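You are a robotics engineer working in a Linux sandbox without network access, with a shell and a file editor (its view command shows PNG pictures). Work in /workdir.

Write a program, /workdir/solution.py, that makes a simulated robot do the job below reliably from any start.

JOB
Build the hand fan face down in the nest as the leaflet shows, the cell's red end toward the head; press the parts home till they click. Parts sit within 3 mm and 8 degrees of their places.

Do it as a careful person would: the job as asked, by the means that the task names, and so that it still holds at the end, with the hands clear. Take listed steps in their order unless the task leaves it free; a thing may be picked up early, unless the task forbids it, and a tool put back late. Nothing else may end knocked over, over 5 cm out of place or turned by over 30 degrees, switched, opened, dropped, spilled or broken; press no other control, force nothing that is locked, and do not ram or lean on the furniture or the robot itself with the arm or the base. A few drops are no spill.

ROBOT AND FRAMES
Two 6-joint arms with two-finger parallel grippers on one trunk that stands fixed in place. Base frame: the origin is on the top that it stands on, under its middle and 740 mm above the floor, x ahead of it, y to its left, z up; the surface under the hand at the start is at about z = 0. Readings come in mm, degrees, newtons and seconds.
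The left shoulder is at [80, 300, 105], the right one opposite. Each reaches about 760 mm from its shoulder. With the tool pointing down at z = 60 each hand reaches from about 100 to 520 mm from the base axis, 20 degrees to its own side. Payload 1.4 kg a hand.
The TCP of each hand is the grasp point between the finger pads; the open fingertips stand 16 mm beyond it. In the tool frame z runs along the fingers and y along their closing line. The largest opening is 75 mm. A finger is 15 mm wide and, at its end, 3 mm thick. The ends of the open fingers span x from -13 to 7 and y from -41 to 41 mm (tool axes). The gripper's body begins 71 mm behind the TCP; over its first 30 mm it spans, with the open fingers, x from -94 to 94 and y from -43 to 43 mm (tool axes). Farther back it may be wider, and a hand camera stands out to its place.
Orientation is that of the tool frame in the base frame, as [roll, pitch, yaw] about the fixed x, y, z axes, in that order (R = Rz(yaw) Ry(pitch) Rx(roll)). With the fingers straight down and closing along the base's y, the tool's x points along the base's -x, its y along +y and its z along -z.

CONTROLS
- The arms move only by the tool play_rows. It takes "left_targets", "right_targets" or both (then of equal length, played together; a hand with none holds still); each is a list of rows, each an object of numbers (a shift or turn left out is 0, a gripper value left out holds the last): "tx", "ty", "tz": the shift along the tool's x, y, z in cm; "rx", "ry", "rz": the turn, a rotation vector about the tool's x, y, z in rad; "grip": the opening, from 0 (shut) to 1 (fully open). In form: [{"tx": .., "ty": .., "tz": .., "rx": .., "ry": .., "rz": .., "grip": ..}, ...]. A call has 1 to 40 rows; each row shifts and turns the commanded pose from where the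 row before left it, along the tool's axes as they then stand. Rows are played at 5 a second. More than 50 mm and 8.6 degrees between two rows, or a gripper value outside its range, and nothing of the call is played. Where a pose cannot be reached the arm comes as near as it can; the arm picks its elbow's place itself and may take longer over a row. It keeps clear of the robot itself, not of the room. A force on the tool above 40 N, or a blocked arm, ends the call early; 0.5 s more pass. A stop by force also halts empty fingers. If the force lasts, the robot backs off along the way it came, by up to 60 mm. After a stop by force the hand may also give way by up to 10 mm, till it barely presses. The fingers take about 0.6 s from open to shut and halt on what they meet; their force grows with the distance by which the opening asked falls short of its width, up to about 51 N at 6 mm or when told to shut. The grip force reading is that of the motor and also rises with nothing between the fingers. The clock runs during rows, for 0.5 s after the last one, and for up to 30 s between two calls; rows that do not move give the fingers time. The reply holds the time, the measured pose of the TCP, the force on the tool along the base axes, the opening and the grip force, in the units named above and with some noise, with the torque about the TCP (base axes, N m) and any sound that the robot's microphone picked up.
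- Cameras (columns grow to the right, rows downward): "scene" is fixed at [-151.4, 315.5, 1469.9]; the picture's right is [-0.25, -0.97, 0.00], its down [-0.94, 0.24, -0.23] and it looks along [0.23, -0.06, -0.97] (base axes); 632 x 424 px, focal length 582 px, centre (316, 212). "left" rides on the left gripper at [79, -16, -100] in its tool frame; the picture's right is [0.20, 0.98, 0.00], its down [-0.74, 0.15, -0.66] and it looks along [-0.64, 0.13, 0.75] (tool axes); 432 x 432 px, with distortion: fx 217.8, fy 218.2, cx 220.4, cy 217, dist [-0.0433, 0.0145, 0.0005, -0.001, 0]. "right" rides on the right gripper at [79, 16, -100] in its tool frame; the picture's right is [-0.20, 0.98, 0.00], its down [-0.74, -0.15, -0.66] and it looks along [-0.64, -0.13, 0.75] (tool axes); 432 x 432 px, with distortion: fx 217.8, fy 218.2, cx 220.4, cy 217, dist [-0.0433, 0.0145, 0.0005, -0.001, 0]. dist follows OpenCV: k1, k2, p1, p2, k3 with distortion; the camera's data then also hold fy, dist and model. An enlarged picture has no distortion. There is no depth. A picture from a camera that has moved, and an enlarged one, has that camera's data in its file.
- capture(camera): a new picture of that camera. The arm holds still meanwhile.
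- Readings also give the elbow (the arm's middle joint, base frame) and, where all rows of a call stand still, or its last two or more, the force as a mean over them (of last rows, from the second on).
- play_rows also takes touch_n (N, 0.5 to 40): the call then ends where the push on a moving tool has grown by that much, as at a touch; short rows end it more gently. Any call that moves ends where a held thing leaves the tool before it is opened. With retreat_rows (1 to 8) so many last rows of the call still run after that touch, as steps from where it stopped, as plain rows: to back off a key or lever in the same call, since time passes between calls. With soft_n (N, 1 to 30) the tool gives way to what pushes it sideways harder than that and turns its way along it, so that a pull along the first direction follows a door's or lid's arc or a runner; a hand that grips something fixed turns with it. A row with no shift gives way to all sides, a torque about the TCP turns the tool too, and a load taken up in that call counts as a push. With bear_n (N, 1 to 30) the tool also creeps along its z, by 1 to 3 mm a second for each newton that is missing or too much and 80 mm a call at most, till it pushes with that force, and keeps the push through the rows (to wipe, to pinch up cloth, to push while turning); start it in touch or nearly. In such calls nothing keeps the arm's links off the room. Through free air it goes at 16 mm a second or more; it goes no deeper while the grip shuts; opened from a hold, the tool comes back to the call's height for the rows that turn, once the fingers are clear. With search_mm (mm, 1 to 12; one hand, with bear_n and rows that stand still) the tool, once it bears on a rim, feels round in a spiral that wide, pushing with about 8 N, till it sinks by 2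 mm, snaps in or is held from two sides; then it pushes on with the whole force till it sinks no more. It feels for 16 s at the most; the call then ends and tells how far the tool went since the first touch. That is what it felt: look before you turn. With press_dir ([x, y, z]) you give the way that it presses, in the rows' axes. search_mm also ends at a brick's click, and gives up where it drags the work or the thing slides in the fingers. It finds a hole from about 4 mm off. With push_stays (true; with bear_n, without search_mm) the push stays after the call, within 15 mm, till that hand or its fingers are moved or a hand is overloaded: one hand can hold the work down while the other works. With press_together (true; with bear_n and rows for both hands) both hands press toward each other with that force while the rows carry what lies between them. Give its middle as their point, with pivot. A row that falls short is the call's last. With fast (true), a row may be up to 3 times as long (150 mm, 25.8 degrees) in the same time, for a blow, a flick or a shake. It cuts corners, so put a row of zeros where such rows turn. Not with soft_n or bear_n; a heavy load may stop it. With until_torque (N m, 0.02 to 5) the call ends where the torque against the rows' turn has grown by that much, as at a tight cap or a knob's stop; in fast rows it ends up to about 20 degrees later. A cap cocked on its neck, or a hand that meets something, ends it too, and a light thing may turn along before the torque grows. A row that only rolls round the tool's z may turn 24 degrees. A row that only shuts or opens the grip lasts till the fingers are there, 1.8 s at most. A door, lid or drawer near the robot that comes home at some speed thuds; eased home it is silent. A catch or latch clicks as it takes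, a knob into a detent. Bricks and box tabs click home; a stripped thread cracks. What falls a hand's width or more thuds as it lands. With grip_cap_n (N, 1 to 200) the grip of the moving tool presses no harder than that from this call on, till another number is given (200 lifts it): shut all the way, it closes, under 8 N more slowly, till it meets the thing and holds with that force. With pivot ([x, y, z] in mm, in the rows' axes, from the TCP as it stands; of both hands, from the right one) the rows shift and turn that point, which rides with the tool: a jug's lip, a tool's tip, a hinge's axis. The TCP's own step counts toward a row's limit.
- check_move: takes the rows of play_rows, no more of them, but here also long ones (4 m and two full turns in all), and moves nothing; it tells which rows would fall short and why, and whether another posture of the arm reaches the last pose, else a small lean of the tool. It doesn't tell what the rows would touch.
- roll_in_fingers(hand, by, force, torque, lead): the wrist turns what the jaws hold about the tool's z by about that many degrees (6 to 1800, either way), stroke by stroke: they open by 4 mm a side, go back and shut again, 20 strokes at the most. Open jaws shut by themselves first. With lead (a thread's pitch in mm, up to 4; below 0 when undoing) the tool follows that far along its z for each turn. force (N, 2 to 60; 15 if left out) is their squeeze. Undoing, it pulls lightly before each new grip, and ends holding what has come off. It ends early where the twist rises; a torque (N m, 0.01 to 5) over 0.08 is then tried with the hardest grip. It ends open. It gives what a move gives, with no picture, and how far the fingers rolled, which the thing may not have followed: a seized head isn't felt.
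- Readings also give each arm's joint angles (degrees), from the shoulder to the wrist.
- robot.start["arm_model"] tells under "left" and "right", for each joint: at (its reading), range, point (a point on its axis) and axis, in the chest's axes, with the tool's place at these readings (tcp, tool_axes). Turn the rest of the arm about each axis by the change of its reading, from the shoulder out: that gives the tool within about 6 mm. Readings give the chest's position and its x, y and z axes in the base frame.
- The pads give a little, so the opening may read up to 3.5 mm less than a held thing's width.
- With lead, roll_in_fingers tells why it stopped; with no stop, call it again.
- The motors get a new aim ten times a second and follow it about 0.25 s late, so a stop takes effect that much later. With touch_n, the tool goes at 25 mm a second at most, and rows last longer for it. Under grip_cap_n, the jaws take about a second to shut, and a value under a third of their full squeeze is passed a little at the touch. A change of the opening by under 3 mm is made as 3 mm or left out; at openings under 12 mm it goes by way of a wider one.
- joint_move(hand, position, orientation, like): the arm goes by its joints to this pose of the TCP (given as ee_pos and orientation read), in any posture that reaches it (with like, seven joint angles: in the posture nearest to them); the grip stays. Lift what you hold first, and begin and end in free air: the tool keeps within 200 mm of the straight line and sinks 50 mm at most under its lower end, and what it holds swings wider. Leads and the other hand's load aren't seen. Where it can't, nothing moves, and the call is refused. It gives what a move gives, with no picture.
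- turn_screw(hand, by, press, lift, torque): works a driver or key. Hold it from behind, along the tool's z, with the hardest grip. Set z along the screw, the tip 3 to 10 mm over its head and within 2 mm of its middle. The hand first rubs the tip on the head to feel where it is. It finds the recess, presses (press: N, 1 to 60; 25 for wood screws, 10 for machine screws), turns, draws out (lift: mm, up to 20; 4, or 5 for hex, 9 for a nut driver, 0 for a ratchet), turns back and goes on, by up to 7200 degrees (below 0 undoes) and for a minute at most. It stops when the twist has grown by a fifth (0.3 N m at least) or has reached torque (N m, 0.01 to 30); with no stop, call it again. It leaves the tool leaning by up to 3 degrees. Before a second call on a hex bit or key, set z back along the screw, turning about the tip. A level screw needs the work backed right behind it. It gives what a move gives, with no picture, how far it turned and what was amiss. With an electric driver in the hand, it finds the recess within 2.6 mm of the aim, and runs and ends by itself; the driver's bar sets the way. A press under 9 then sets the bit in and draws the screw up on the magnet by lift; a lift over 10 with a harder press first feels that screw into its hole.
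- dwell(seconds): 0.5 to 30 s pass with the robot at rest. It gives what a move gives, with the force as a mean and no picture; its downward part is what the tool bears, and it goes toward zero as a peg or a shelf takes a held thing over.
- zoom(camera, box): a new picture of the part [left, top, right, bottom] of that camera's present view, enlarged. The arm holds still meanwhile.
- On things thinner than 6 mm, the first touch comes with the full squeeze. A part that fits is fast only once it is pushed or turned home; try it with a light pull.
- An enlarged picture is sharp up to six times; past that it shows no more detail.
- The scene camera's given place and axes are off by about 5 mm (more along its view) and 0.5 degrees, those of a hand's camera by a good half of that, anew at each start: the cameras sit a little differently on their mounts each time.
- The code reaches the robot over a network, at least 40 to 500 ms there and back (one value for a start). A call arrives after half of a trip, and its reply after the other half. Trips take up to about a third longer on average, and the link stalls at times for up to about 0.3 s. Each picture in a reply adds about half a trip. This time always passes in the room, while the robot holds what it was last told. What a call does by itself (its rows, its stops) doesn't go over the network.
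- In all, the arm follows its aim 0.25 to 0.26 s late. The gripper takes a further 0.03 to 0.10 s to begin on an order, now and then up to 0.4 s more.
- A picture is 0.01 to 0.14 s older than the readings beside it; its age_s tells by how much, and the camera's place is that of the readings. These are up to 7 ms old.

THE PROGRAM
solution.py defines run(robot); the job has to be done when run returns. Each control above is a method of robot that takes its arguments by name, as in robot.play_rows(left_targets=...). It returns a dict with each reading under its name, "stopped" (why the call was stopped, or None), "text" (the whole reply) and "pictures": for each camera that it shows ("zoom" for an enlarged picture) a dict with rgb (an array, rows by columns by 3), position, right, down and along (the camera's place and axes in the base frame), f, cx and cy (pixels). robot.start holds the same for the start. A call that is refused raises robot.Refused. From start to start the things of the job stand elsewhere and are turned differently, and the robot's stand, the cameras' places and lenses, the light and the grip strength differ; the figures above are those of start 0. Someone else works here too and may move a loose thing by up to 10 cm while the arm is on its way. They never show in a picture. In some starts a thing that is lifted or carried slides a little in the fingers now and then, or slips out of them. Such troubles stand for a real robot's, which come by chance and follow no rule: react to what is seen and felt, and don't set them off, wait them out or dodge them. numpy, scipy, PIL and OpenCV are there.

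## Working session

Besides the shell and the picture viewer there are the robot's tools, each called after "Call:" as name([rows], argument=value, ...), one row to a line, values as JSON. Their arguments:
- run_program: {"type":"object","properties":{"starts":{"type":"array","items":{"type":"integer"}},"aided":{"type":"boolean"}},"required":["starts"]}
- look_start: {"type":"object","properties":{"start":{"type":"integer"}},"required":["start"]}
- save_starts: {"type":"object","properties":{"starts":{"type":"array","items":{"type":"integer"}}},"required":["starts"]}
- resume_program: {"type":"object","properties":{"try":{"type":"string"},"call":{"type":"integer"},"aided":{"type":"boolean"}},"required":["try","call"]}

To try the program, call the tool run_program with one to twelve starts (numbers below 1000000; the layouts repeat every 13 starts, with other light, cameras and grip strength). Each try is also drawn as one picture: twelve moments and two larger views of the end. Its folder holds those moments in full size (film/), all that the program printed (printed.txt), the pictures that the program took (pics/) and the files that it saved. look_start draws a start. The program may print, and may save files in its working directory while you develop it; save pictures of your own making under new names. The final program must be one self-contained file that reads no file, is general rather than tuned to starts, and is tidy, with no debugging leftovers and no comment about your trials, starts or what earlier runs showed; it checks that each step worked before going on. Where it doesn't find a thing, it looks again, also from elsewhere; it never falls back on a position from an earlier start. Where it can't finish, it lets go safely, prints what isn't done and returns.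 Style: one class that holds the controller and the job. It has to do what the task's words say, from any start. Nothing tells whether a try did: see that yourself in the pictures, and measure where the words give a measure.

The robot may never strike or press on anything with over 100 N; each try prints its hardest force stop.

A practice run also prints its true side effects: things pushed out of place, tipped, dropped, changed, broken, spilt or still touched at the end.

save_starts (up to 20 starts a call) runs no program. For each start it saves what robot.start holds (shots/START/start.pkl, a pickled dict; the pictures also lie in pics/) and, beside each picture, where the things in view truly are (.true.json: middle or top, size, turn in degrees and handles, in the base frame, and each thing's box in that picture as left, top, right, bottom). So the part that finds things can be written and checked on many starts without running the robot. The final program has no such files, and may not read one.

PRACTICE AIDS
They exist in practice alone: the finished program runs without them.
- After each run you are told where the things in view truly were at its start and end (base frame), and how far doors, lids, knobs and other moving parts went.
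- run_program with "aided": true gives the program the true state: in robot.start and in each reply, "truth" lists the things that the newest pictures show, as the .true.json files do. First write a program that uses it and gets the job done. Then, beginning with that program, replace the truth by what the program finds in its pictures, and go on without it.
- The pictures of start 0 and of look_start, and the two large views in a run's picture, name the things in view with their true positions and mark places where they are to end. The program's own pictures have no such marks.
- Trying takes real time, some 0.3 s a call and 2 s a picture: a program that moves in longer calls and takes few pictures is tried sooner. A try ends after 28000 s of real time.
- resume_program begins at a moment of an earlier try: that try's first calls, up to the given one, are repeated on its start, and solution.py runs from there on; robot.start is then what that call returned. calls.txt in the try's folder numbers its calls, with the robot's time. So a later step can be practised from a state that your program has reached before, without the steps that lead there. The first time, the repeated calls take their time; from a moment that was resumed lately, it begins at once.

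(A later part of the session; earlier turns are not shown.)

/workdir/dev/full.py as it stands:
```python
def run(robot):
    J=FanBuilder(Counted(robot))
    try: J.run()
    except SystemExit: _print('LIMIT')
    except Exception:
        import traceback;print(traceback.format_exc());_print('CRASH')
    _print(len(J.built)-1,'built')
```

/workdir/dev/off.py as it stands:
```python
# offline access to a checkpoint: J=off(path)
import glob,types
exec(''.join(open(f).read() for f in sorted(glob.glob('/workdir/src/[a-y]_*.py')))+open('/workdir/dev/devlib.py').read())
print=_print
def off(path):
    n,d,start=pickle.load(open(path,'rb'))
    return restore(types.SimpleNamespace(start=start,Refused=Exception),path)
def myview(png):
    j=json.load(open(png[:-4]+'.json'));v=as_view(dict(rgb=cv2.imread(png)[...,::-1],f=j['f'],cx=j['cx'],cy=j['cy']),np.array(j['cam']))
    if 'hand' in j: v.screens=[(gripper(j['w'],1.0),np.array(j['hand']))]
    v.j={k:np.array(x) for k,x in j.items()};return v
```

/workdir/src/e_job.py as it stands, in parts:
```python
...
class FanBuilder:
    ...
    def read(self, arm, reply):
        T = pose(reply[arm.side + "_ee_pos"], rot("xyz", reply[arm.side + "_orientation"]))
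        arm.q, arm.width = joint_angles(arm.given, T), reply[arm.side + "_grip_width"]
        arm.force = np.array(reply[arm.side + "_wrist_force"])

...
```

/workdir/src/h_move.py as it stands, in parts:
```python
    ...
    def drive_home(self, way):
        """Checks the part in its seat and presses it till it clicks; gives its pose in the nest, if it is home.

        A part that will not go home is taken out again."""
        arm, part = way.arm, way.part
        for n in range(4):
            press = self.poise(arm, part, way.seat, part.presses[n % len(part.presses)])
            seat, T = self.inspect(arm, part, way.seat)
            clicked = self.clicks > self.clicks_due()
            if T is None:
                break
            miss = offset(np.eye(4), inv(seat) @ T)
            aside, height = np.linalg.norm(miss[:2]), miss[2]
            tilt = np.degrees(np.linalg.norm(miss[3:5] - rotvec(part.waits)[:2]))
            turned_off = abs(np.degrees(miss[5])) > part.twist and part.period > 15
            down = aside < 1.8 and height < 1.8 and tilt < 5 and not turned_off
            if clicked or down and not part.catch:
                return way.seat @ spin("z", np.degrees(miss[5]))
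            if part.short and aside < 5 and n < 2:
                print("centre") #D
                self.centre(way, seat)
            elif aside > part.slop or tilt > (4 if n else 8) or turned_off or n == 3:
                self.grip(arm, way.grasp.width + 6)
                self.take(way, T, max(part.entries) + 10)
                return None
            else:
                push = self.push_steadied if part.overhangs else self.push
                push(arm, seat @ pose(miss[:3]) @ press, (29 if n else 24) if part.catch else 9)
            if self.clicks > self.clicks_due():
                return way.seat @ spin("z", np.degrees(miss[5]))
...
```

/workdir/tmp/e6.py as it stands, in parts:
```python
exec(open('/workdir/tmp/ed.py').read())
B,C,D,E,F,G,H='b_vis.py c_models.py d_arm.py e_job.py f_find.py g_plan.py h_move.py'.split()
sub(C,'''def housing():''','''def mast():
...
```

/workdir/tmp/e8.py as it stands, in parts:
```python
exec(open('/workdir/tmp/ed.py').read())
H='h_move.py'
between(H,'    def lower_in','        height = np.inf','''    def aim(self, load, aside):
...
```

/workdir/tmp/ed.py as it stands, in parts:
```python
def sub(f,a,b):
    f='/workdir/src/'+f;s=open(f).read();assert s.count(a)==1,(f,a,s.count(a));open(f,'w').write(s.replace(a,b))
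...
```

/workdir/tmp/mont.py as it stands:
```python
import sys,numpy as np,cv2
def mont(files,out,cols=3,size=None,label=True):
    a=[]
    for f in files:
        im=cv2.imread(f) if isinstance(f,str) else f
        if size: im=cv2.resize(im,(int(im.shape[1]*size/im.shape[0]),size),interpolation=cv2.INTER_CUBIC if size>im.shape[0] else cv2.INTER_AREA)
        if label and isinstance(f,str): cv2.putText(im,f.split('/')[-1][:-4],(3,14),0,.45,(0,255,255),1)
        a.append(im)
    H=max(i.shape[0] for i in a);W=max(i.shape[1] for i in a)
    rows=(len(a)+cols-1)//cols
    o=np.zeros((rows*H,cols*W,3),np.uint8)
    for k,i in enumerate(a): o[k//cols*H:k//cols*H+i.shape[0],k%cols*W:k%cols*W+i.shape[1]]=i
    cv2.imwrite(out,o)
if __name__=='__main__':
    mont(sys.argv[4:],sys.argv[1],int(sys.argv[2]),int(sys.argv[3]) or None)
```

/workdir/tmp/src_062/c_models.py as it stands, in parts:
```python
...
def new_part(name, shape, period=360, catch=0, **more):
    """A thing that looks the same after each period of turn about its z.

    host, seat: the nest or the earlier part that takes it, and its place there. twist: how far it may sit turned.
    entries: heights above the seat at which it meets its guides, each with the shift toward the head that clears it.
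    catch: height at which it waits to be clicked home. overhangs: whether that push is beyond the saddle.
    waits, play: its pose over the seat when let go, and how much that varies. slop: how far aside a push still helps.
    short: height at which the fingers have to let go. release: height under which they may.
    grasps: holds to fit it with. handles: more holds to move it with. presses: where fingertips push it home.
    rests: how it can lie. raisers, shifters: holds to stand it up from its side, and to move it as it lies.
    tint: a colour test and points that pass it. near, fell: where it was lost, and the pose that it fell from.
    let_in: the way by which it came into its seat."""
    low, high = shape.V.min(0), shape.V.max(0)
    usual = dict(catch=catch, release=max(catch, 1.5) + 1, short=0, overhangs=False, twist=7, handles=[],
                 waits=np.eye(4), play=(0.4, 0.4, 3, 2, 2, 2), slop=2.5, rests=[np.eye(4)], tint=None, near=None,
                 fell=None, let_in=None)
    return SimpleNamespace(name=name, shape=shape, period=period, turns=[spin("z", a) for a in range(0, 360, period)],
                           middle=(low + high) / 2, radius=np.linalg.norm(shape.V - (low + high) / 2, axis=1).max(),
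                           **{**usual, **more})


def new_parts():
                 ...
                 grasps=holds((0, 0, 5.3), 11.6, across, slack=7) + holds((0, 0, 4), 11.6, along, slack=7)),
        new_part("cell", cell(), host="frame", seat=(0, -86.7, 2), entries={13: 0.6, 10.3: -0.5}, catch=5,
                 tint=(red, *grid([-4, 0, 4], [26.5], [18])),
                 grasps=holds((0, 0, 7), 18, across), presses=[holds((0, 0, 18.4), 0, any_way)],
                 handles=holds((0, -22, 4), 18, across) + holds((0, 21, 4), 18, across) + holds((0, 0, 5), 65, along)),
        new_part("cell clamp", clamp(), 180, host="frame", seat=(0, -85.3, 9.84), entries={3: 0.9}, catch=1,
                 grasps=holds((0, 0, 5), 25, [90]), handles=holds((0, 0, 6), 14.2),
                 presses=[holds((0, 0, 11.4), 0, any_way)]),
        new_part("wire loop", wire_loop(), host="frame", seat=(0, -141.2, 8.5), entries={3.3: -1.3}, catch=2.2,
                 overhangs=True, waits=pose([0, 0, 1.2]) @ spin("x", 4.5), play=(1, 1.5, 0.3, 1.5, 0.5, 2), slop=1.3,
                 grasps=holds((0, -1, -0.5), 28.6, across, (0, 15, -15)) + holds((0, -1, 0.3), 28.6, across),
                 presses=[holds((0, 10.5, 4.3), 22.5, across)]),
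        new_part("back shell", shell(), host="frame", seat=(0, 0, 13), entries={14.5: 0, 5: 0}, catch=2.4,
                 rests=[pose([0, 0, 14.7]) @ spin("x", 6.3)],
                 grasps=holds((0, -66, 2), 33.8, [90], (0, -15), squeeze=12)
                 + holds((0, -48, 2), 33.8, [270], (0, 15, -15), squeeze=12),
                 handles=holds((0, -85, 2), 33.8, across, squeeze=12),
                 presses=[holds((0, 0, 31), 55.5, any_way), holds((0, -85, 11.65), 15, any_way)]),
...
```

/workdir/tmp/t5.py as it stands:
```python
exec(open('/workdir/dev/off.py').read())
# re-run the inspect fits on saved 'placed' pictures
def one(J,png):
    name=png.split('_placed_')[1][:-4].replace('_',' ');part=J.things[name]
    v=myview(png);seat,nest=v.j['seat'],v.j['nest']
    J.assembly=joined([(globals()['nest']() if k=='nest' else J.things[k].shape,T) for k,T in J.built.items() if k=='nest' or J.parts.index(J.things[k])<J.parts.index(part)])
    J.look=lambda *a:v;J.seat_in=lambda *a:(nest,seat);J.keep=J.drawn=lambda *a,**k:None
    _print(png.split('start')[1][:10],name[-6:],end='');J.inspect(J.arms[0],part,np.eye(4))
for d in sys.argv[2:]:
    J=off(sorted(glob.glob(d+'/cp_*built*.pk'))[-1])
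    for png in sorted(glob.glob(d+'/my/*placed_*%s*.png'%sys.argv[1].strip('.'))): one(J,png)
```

```bash
cd /workdir && python3 - <<'E'
exec(open('tmp/ed.py').read())
sub('h_move.py','or turned_off or n == 3:','or turned_off or n == part.pushes:')
sub('h_move.py','''        for n in range(4):
            press =''','''        for n in range(part.pushes + 1):
            press =''')
sub('c_models.py','overhangs=False, twist=7, handles=[],','overhangs=False, twist=7, handles=[], pushes=3,')
sub('c_models.py','catch=2.2,\n','catch=2.2, pushes=2,\n')
sub('c_models.py','''presses: where fingertips push it home.
''','''presses: where fingertips push it home.
    pushes: how often that is tried before it is taken out and set in anew.
''')
E
seg(){ awk -v a="$2" -v b="$3" '$0~a{f=1} f{print} $0~b{if(f)exit}' runs/$1/log.txt | grep -v -E "settle|nest \[|work \[|strain|doubt" | sed -E 's/ +/ /g' | cut -c1-140; }; seg 062_start62 "^plan cell clamp" "built cell clamp"; echo; seg 062_start71 "^plan heat sink" "built heat"
```

```text
plan cell clamp left direct 0.9 0
 sight [ 2.29 -2.57 -1.58 0.1 -0.05 -0.02] 0.71 r 319.24 free z -2.15
 grip 23.9 25 off [ 0.69 0.28 -0.22] [ 0.5 0.79 -0.13]
 in hand [-0.32 0.4 -0.28 0.32 0.02 -0.8 ] 0.67 43.7 0.67 43.7 
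== checkpoint 635 over cell clamp t 1137 cpu 98
 in hand [ 0.03 -0.01 0.02 -0.06 -0.33 0.02] 0.59 35.86 0.68 44.94 
 in hand [-0.01 0.01 -0.02 -0.04 -0.04 0.03] 0.62 38.31 0.66 45.63 
 start [0.33 1.51 5.06] dipped [0.03 0.3 0.57]
 lowered [0.03 0.3 0.57] [-0.5 -0.1 -0.3]
 visual gap [-0.74 0.1 0.81] encoder [ 0.28 -0.03 0.58] yaw 0.1 0.75
 relaxed [0.03 0.4 0.57] [-0.7 0. -0.2]
 placed [ 0.94 -0.33 -0.87 -4.31 0.85 0.31] 0.66 65.74 0.66 77.51 
 push 24 [-1.09 0.19 0.04] [ 1.4 -0.7 30.1]
 placed [ 0.89 -0.29 -0.67 -4.6 0.92 0.28] 0.67 71.74 0.67 78.19 
 grip 23.9 25 off [-0.48 0.07 0.35] [-0.38 0.06 0.38]
 in hand [ 1. 0.39 -0.14 0.32 1.71 -0.15] 0.72 51.87 0.72 51.87 
== checkpoint 686 over cell clamp t 1221 cpu 105
 in hand [ 0.03 -0.01 0.02 -0.01 -0.28 0.01] 0.61 40.44 0.67 45.98 
 in hand [-0.02 0.03 -0.02 0. 0.08 0.07] 0.61 41.89 0.59 45.24 
 start [1.09 1.14 4.92] dipped [0.65 0.89 2.22]
 slid [0.26 0.47 0.48]
 lowered [0.26 0.47 0.48] [-0.1 -0.1 1. ]
 visual gap [ 1.16 -0.51 0.37] encoder [ 0.48 -0.15 0.47] yaw -0.4 0.73
 relaxed [0.06 0.27 0.58] [ 0.5 -0.4 -1. ]
 placed [-0.08 0.05 1.84 -1.25 1.24 -1.03] 0.23 -3.66 0.26 2.43 
TROUBLE the cell clamp is not in its seat
== checkpoint 711 trouble t 1266 cpu 110
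 heap 420 0.7 [[-0.07, -1.0, 0.07, 266.49], [0.99, -0.06, 0.12, 172.51], [-0.11, 0.08, 0.99, 31.06]]
 landed [266.09 173.23 34.81]
plan cell clamp left direct 0.47 0
 sight [ 1.02 -0.27 -1.79 3.97 -2.52 -0.4 ] 0.55 r 242.91 free z -3.72
 grip 23.9 25 off [-0.14 -0.36 0.11] [ 0.33 -0.35 1.72]
 in hand [ 0.38 -0.14 0.09 0.09 0.3 2.05] 0.4 18.26 0.5 21.03 
== checkpoint 729 over cell clamp t 1295 cpu 114
 in hand [ 0.07 0.02 0.04 -0.02 -0.18 0.21] 0.44 23.69 0.56 36.18 
 in hand [ 0.02 0.01 0.02 -0.03 0.02 0.07] 0.45 24.79 0.53 32.93 
 start [0.21 1.6 5.22] dipped [0.85 1.79 5.13]
 slid [0.57 1.86 5.05]
 lowered [0.57 1.86 5.05] [0.3 0.4 7.7]
 visual gap [ 1.46 -0.88 5.28] encoder [ 1.75 -0.61 5.18] yaw -1.0 0.53
 relaxed [0.79 1.99 5.33] [ 1.5 -0.9 2.2]
 in hand [-0.01 0.01 -0. 0.05 0.04 -0.24] 0.45 23.81 0.55 34.46 
 in hand [ 0.05 0.01 0.03 -0. -0.03 -0.05] 0.44 22.98 0.55 34.12 
 start [0.57 1.78 5.39] dipped [0.56 1.66 5.27]
 slid [0.66 1.68 5.24]
 lowered [0.66 1.68 5.24] [-0.8 1.2 9.4]
 visual gap [ 2.34 -0.63 4.56] encoder [ 1.58 -0.72 5.26] yaw -1.0 0.52
 relaxed [1.28 1.62 5.72] [0.5 0.5 2.2]
 in hand [-0.01 0. -0.01 0.06 0.05 -0.29] 0.45 24.71 0.55 34.68 
 in hand [ 0.03 0.01 0.02 0.01 -0.01 -0.01] 0.45 24.08 0.54 33.66 
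 start [0.19 1.5 5. ] dipped [0.02 0.81 3.07]
 slid [-0.12 1.05 2.72]
 lowered [-0.12 1.05 2.72] [-1.2 1.2 7.7]
 visual gap [ 0.21 -0.5 2.25] encoder [ 1.04 -0.01 2.72] yaw -0.2 0.51
 relaxed [-0.06 1.07 3.47] [-0.2 -0.1 2.7]
 placed [ 0.03 -0.07 1.37 -1.22 0.67 -0.41] 0.55 57.46 0.58 62.33 
 #783 heard: snap
 push 14 [ 0.55 -1.37 -0.3 ] [ 0.9 -0.7 17.3]
== checkpoint 785 built cell clamp t 1421 cpu 127

plan heat sink left direct 0.38 0
 sight [ 1.86 1.22 0.04 0.21 -0.06 0.05] 0.62 r 338.0 free z 0.24
 grip 18.9 20 off [-0.11 0.12 -0.06] [-0.02 0.12 -0.05]
 in hand [-0.23 0.05 -0.05 0.04 0.09 0.06] 0.55 116.1 0.55 115.51 
== checkpoint 219 over heat sink t 563 cpu 51
 in hand [-0.01 0.01 -0.01 0.01 -0.05 0.07] 0.55 113.47 0.55 114.71 
 in hand [-0.01 0.01 -0.01 0. -0.05 0.04] 0.54 110.89 0.54 112.52 
 start [1.13 3.2 4.96] dipped [0.56 2.67 2.3 ]
 slid [0.33 1.69 1.56]
 slid [0.58 1.07 1.52]
 lowered [0.58 1.07 1.52] [-1.3 0.1 4.6]
 visual gap [ 2.63 -0.49 1.72] encoder [ 0.93 -0.47 1.52] yaw 0.2 0.52
 relaxed [0.68 1.49 1.93] [ 1.4 -0.8 1.4]
 placed [ 2.5 -0.48 1.92 0.3 -1.52 0.22] 0.37 68.07 0.6 176.89 ASKEW
 grip 18.6 20 off [ 0.08 -0.26 0. ] [-0.01 -0.06 -0.2 ]
 in hand [-0.31 -0.19 0.17 0.36 0.07 0.01] 0.47 81.68 0.49 85.0 
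== checkpoint 261 over heat sink t 646 cpu 56
 in hand [-0.01 0. -0. 0.02 0.03 0.05] 0.51 98.09 0.52 100.4 
 in hand [-0. 0. 0.01 0.02 -0.02 0.01] 0.53 103.81 0.53 97.49 
 start [0.07 0.3 3.51] dipped [0.06 0.06 2.49]
 slid [0.36 0.16 2.09]
 lowered [0.36 0.16 2.09] [-2.2 1.4 3.6]
 visual gap [-0.26 0.13 1.95] encoder [ 0.27 -0.45 2.19] yaw -0.4 0.49
 relaxed [0.36 0.12 2.79] [-0.5 0. 0.4]
 placed [0.18 0.18 3.52 0.03 0.52 0.04] 0.56 147.7 0.59 166.35 
 #288 heard: snap
 push 19 [-0.32 0.43 -4.23] [-1.2 -0.3 20. ]
== checkpoint 290 built heat sink t 704 cpu 61
```

```bash
cd /workdir && ls runs/062_start62/my/*clamp*.png | tr '\n' ' ' | sed 's#runs/062_start62/my/##g'; python3 tmp/mont.py tmp/m2.png 3 440 $(ls runs/062_start62/my/*{placed,lowered}*clamp*.png | sort | sed -n '1,5p;$p')
```

```text
0622_sight_cell_clamp.png 0634_held_cell_clamp.png 0637_hover_cell_clamp.png 0640_hover_cell_clamp.png 0646_lowered_cell_clamp.png 0653_placed_cell_clamp.png 0674_placed_cell_clamp.png 0685_held_cell_clamp.png 0688_hover_cell_clamp.png 0691_hover_cell_clamp.png 0704_lowered_cell_clamp.png 0711_placed_cell_clamp.png 0717_heap_cell_clamp.png 0721_sight_cell_clamp.png 0728_held_cell_clamp.png 0731_hover_cell_clamp.png 0734_hover_cell_clamp.png 0744_lowered_cell_clamp.png 0748_hover_cell_clamp.png 0751_hover_cell_clamp.png 0758_lowered_cell_clamp.png 0762_hover_cell_clamp.png 0765_hover_cell_clamp.png 0771_lowered_cell_clamp.png 0778_placed_cell_clamp.png 
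```

View /workdir/tmp/m2.png

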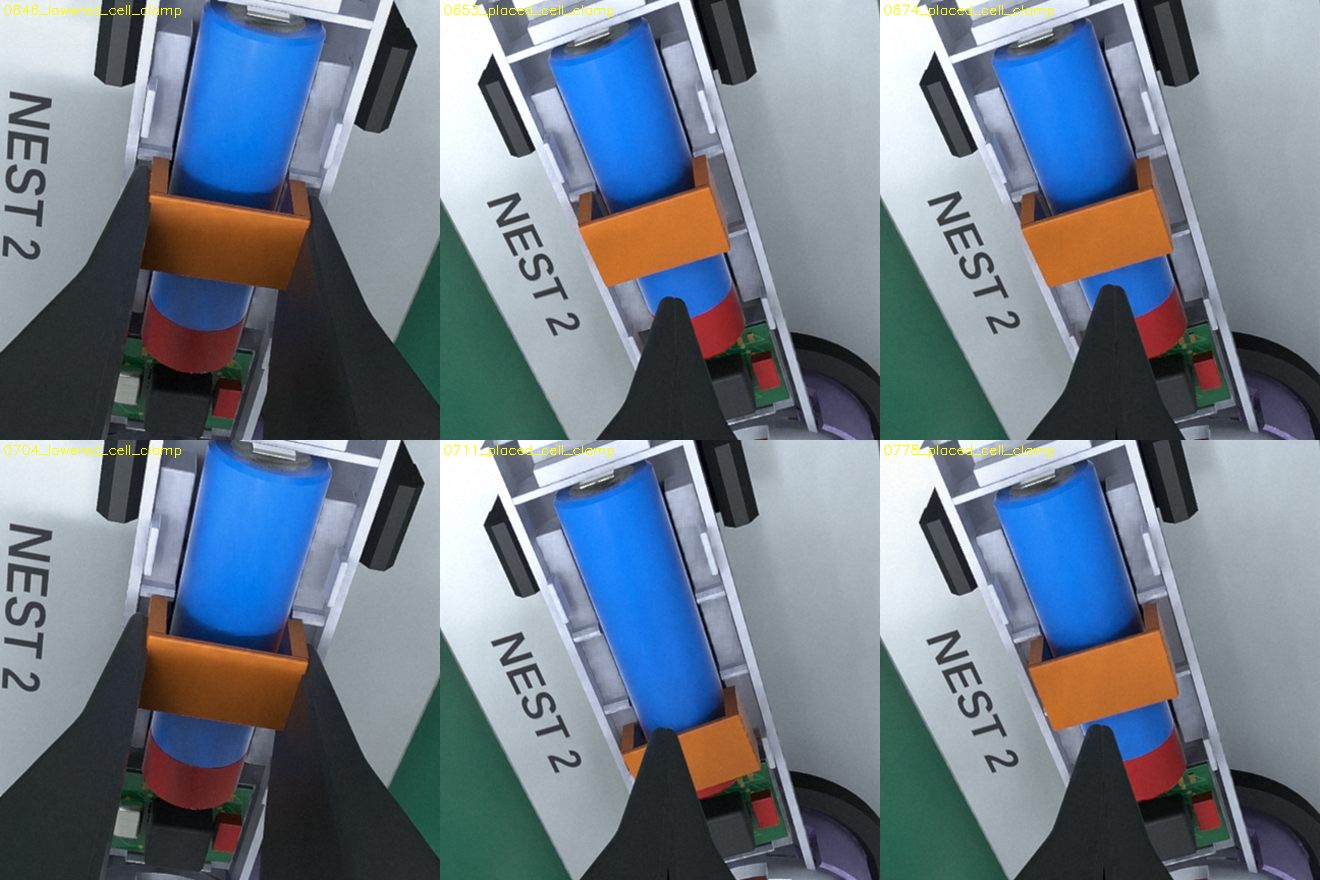

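```bash
cd /workdir && for d in runs/062_start* runs/055_start*; do echo -n "${d#runs/} "; awk '/^plan cell clamp.*direct/{f=1} /built cell clamp/{f=0} f' $d/log.txt | grep -E "placed|push |lowered|snap" | sed -E 's/ +/ /g' | awk '{printf "%s |", $0} END{print ""}' | sed -E 's/(push [0-9]+) \[[^]]*\] \[[^]]*\]/\1/g; s/(placed \[[^]]*\])[^|]*/\1/g; s/#[0-9]+ heard: //g; s/lowered/L/g; s/placed/P/g' | cut -c1-200; done
```

```text
062_start61  L [-0.06 1.97 -0.03] [-0.8 0.6 -0.2] | P [0.46 0.09 1.11 0.98 0.1 0.24]| snap | push 14 |
062_start62  L [0.03 0.3 0.57] [-0.5 -0.1 -0.3] | P [ 0.94 -0.33 -0.87 -4.31 0.85 0.31]| push 24 | P [ 0.89 -0.29 -0.67 -4.6 0.92 0.28]| L [0.26 0.47 0.48] [-0.1 -0.1 1. ] | P [-0.08 0.05 1.84 -1.25 1.24 -1.03]| 
062_start63  L [-0.85 1.31 0.55] [-0.9 0.3 0.9] | P [ 0.33 0.12 1.07 0.62 0.44 -0.14]| snap | push 19 |
062_start64 
062_start65  L [-0.66 0.63 -0.81] [-0.5 0.5 0.4] | P [-0.35 0.14 0.93 0.43 0.71 1.04]| snap | push 14 |
062_start66  L [0.09 2.23 0.38] [ 1. -0.8 0.2] | P [-0.52 1.19 -0.01 -0.13 -0.23 -0.12]| snap | push 14 |
062_start67  L [ 0.11 1.14 -0.35] [-1. -0.2 0.6] | P [-0.05 -0.1 1.47 -1.29 0.77 0.29]| snap | push 14 |
062_start68  L [ 0.41 0.24 -0.28] [-0.4 -0.4 0.8] | P [-0.19 -0.13 0.78 -0.49 -0.09 0.08]| snap | push 14 |
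062_start69  L [-1.09 0.36 0.04] [-0.4 1.7 -0.5] | P [ 0.22 0.11 1.18 -0.51 0.51 0.17]| snap | push 14 |
062_start70  L [-0.21 0.61 1.08] [-0.1 0.4 0.5] | P [ 0.39 0.11 0.97 0.21 0.52 -0.17]| snap | push 14 |
062_start71  L [-0.08 1.66 0.31] [-0.2 -0.5 0.4] | P [ 0.03 0.05 1.5 -1.04 0.71 -1.19]| snap | push 19 |
062_start72  L [-0.52 1.5 0.79] [ 1.1 -0.3 0.1] | P [ 0.05 0.03 1.44 -0.82 0.62 -0.1 ]| snap | push 14 |
055_start49  L [-0.26 1.36 0.91] [-2.1 0. 2.7] | P [ 0.41 0.13 1.57 -0.29 0.47 -0.07]| snap | push 14 |
055_start50  L [-0.74 1.44 1.15] [-1.5 0.7 -0.2] | P [ 0.4 0.07 0.97 -0.51 0.27 0.07]| snap | push 14 |
055_start51  L [-0.92 0.75 0.66] [ 0. 1.1 -0.2] | P [ 0.07 -0.07 1.23 -0.76 0.42 0.01]| snap | push 14 |
055_start52 
055_start53  L [ 0.35 1.03 -0.2 ] [-0.5 -0.2 1.5] | P [-0.45 0.05 1.13 0.1 0.04 -0.44]| snap | push 14 |
055_start54  L [-0.44 0.81 1.23] [-1.2 -0.3 0. ] | P [ 0.22 -0.01 0.94 -0.6 0.51 0.49]| snap | push 19 |
055_start55  L [0.2 0.8 0.17] [-0.6 -1.4 -0.1] | P [-0.32 0.07 0.84 0.46 -0.13 0.21]| snap | push 14 |
055_start56  L [-0.18 0.34 0.91] [-1.1 0.7 0.5] | P [ 0.25 0.01 0.98 -0.29 0.66 -0.09]| snap | push 14 |
055_start57  L [0.11 1.04 1.11] [0.4 0.4 0.2] | P [ 0.05 0.04 1.7 -1.1 0.65 0.2 ]| snap | push 14 |
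055_start58  L [-0.76 1.27 0.55] [-0.5 0.4 -0.5] | P [ 0.01 -0.05 1.34 -1.63 0.77 0.35]| snap | push 19 |
055_start59  L [-0.48 0.16 0.77] [-1.1 0.6 -0.5] | P [0.16 0.19 1.25 0.1 0.15 0.68]| snap | push 14 |
055_start60  L [0.06 0.15 0.34] [-1.1 -0.4 0.7] | P [0.14 0.08 1.19 0.04 0.44 0.33]| snap | push 14 |
```

```bash
cd /workdir && ./mk dev/full.py && (python3 dev/fake.py runs/062_start63/cp_*surveyed.pk | tail -4 | cut -c1-200 & python3 dev/fake.py runs/062_start69/cp_*surveyed.pk | tail -4 | cut -c1-200; wait); python3 tmp/t5.py . runs/062_start63 runs/062_start65 runs/062_start72 2>&1 | tail -42 | cut -c1-150
```

```text
built
062_start69 0 cpu 15 housing:Dl(0.26) detour12:3/0s detour12:3/0s | tile:Dl | sink:Dl | motor:Rl Rl Dl | rotor:Dl | frame:Dl | board:Dl | cell:Rr detour12:3/0s Dl detour12:3/0s | clamp:Rr detour12:5/1
062_start63 0 cpu 21 housing:Dl | tile:Dl | sink:Dl | motor:Rl Rl Dl | rotor:Dl | frame:Dl detour12:3/0s | board:Dl | cell:Dl | clamp:Rr Dl detour12:4/3s | loop:Dl(0.21) detour12:4/8s HOLD q[ 45.  56.
63/my/0165 ousing  placed [ 0.22  0.3   0.68 -0.23 -0.11 -0.66] 0.4882123833730591 319.7154744393538 0.5050035524654489 349.25656196746655 
63/my/0203 r tile  placed [ 0.18  0.22  0.1   2.06 -1.4  -0.35] 0.6564150971567878 41.95995940962793 0.7736230261831518 33.57411228530818 
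63/my/0238 t sink  placed [-0.01  0.39  1.18  0.06 -0.56  0.16] 0.5858243371272094 177.196945889147 0.5740426701121134 169.46205963862903 
63/my/0329 motor  placed [ 0.01 -0.16  1.03  0.37 -0.29 -0.17] 0.5915160929236138 26.79899335799437 0.5990555208932222 40.70036990835798 
63/my/0375 rotor  placed [-0.07 -0.23  0.76  0.03  0.07 -1.72] 0.629141802071275 144.91102442158686 0.647305042210018 151.33931182481462 
63/my/0424 frame  placed [ 0.25  0.39  1.2   0.03 -0.56  0.23] 0.638169460739415 795.0466661331575 0.6480112934884454 842.1526542765577 
63/my/0476  board  placed [-0.12  0.02  0.25  0.45  0.96 -0.25] 0.5889020326627497 99.87496778820856 0.6131940727981686 106.62135289867106 
63/my/0529 cell  placed [-0.05  0.12  4.81  0.26 -0.18  0.34] 0.6789527816683819 90.47858071928783 0.684655660721273 92.5268091614963 
63/my/0599  clamp  placed [ 0.33  0.12  1.07  0.62  0.44 -0.14] 0.5726552537826816 62.381165338678635 0.6109945218736531 69.66656105248441 
63/my/0652 e loop  placed [ 0.18 -0.01  1.19  5.1  -0.13 -0.51] 0.48810914594486393 66.74976432088862 0.4896186394901037 61.358317522380744 
63/my/0718  shell  placed [ 0.04 -0.21  1.19  0.72 -0.14  0.08] 0.5584935786683575 681.4872023651808 0.5662217852210032 685.5100860331564 
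63/my/0771 grille  placed [-0.37 -0.17 -1.2  -0.16 -0.11 -0.19] 0.5865121748020568 144.09065808427152 0.4542434030283825 115.56866396014546 
63/my/0806 m ring  placed [-0.06 -0.02  1.61 -0.01 -0.18 -0.07] 0.5850978950838125 313.54236638789666 0.5868387417691704 315.57413803488737 
65/my/0202 ousing  placed [0.1  0.26 0.43 0.02 0.08 0.38] 0.4850082097779448 326.7905546879568 0.49657913053873143 344.51100640767993 
65/my/0240 r tile  placed [ 0.08  0.18 -0.34  0.99 -0.63 -0.01] 0.7785617558560395 37.197306646063225 0.6786090435880193 40.457939211958255 
65/my/0276 t sink  placed [-0.01  0.34  0.76  0.19 -0.47 -0.4 ] 0.5648997333088265 150.66001613056605 0.5556791158953438 147.36513167105883 
65/my/0348 motor  placed [-0.04  0.28  1.13 -0.13 -0.23 -0.33] 0.5832892073481085 28.361332325358262 0.5938153356092599 41.19554358729192 
65/my/0398 rotor  placed [ 0.16 -0.16  0.39 -0.14 -0.03  1.28] 0.6159827204026862 134.59865576579543 0.634231293070535 141.2307008834358 
65/my/0447 frame  placed [ 0.1   0.48  1.12  0.13 -0.75  0.19] 0.6281131675566695 874.2928122952522 0.6411152684301853 913.6909940316071 
65/my/0507  board  placed [ 0.04 -0.01 -0.36  1.54 -1.06  0.94] 0.5555410183566172 86.288867224623 0.558153201597218 99.68660323688552 
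65/my/0562 cell  placed [-0.01  0.17  4.5  -0.43 -0.13 -0.51] 0.6655280240220632 87.40980329564994 0.6799886843272924 91.1691892659125 
65/my/0625  clamp  placed [-0.35  0.14  0.93  0.43  0.71  1.04] 0.5685842123714976 62.319088063939105 0.6020149880382165 69.44461421898741 
65/my/0674 e loop  placed [ 0.01 -0.23  1.18  4.87 -0.04 -0.62] 0.45764940947116906 58.93714538681264 0.4233914718974034 41.92482204110125 
65/my/0769  shell  placed [-0.22 -0.13  1.29  0.34 -0.13 -0.02] 0.5267656856323136 635.3213776042905 0.5412640454699699 586.5095046636018 
65/my/0830 grille  placed [-0.14  0.31 -1.05  0.02 -0.52 -0.08] 0.5578568241516156 136.09833486798445 0.4285968855984514 104.13187994880485 
65/my/0861 m ring  placed [-0.32  0.72  1.12 -0.11 -0.64  0.07] 0.5878532950050647 313.9422025195415 0.6010798988191037 325.9228298065159 
72/my/0213 ousing  placed [-0.09  0.15  0.43 -0.1  -0.08 -0.14] 0.5359937593900345 393.02580536542405 0.5344859226225608 390.23298230107287 
72/my/0252 r tile  placed [ 0.12  0.09  0.51  0.91 -4.78  0.62] 0.6556033874053163 38.72598142781199 0.7043125249420804 43.95082868127235 
72/my/0292 t sink  placed [ 0.   -0.    0.75  0.15 -0.44 -0.4 ] 0.5849479720100474 184.4111943863972 0.5825896508315401 182.9739845618277 
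72/my/0395 motor  placed [ 0.02 -0.16  0.47  0.28  0.89  0.49] 0.5901403444760986 28.112320548349622 0.5543538425538057 42.141073312710816 
72/my/0441 rotor  placed [-0.11 -0.29  0.76 -0.11  0.21  0.86] 0.6337758716245212 142.05654520932185 0.6605864184562882 151.8971924638376 
72/my/0516 frame  placed [-0.    0.23  1.2  -0.02 -0.76  0.17] 0.6448864497356476 823.618479144803 0.6536766556235342 830.7762847695403 
72/my/0569  board  placed [ 0.26 -0.16  0.07  1.53  0.2  -0.18] 0.5867794641751696 98.93032098737106 0.6065279272217419 108.77524137451485 
72/my/0628 cell  placed [0.15 0.05 4.72 0.07 0.67 0.52] 0.6909942780509777 92.86175732696711 0.7186405810582925 98.95966808662924 
72/my/0700  clamp  placed [ 0.05  0.03  1.44 -0.82  0.62 -0.1 ] 0.5755549889344974 63.97318260131853 0.5729558120583156 63.61614905702598 
72/my/0738 e loop  placed [ 0.21 -0.18  1.19  4.71 -0.22 -0.97] 0.41432852267606973 46.9392872741325 0.41842054400664047 38.925093746898185 
72/my/0829  shell  placed [-0.09 -0.14  1.2   0.74 -0.17  0.71] 0.539513217851638 542.27746417782 0.5449213415555599 536.8225526740865 
72/my/0882 grille  placed [ 0.15 -0.4  -0.54  0.   -0.14  0.01] 0.6222279112212196 166.5396417418816 0.45874825731729413 122.62753715962674 
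72/my/0921 m ring  placed [-0.15 -0.12  1.78  0.02 -0.5   0.04] 0.6241977589775926 354.92345233191713 0.638109682822641 366.9812852830981 
```

```bash
cd /workdir && rm -rf tmp/src_076 && cp -r src tmp/src_076 && ./mk dev/full.py
```

```text
built
```

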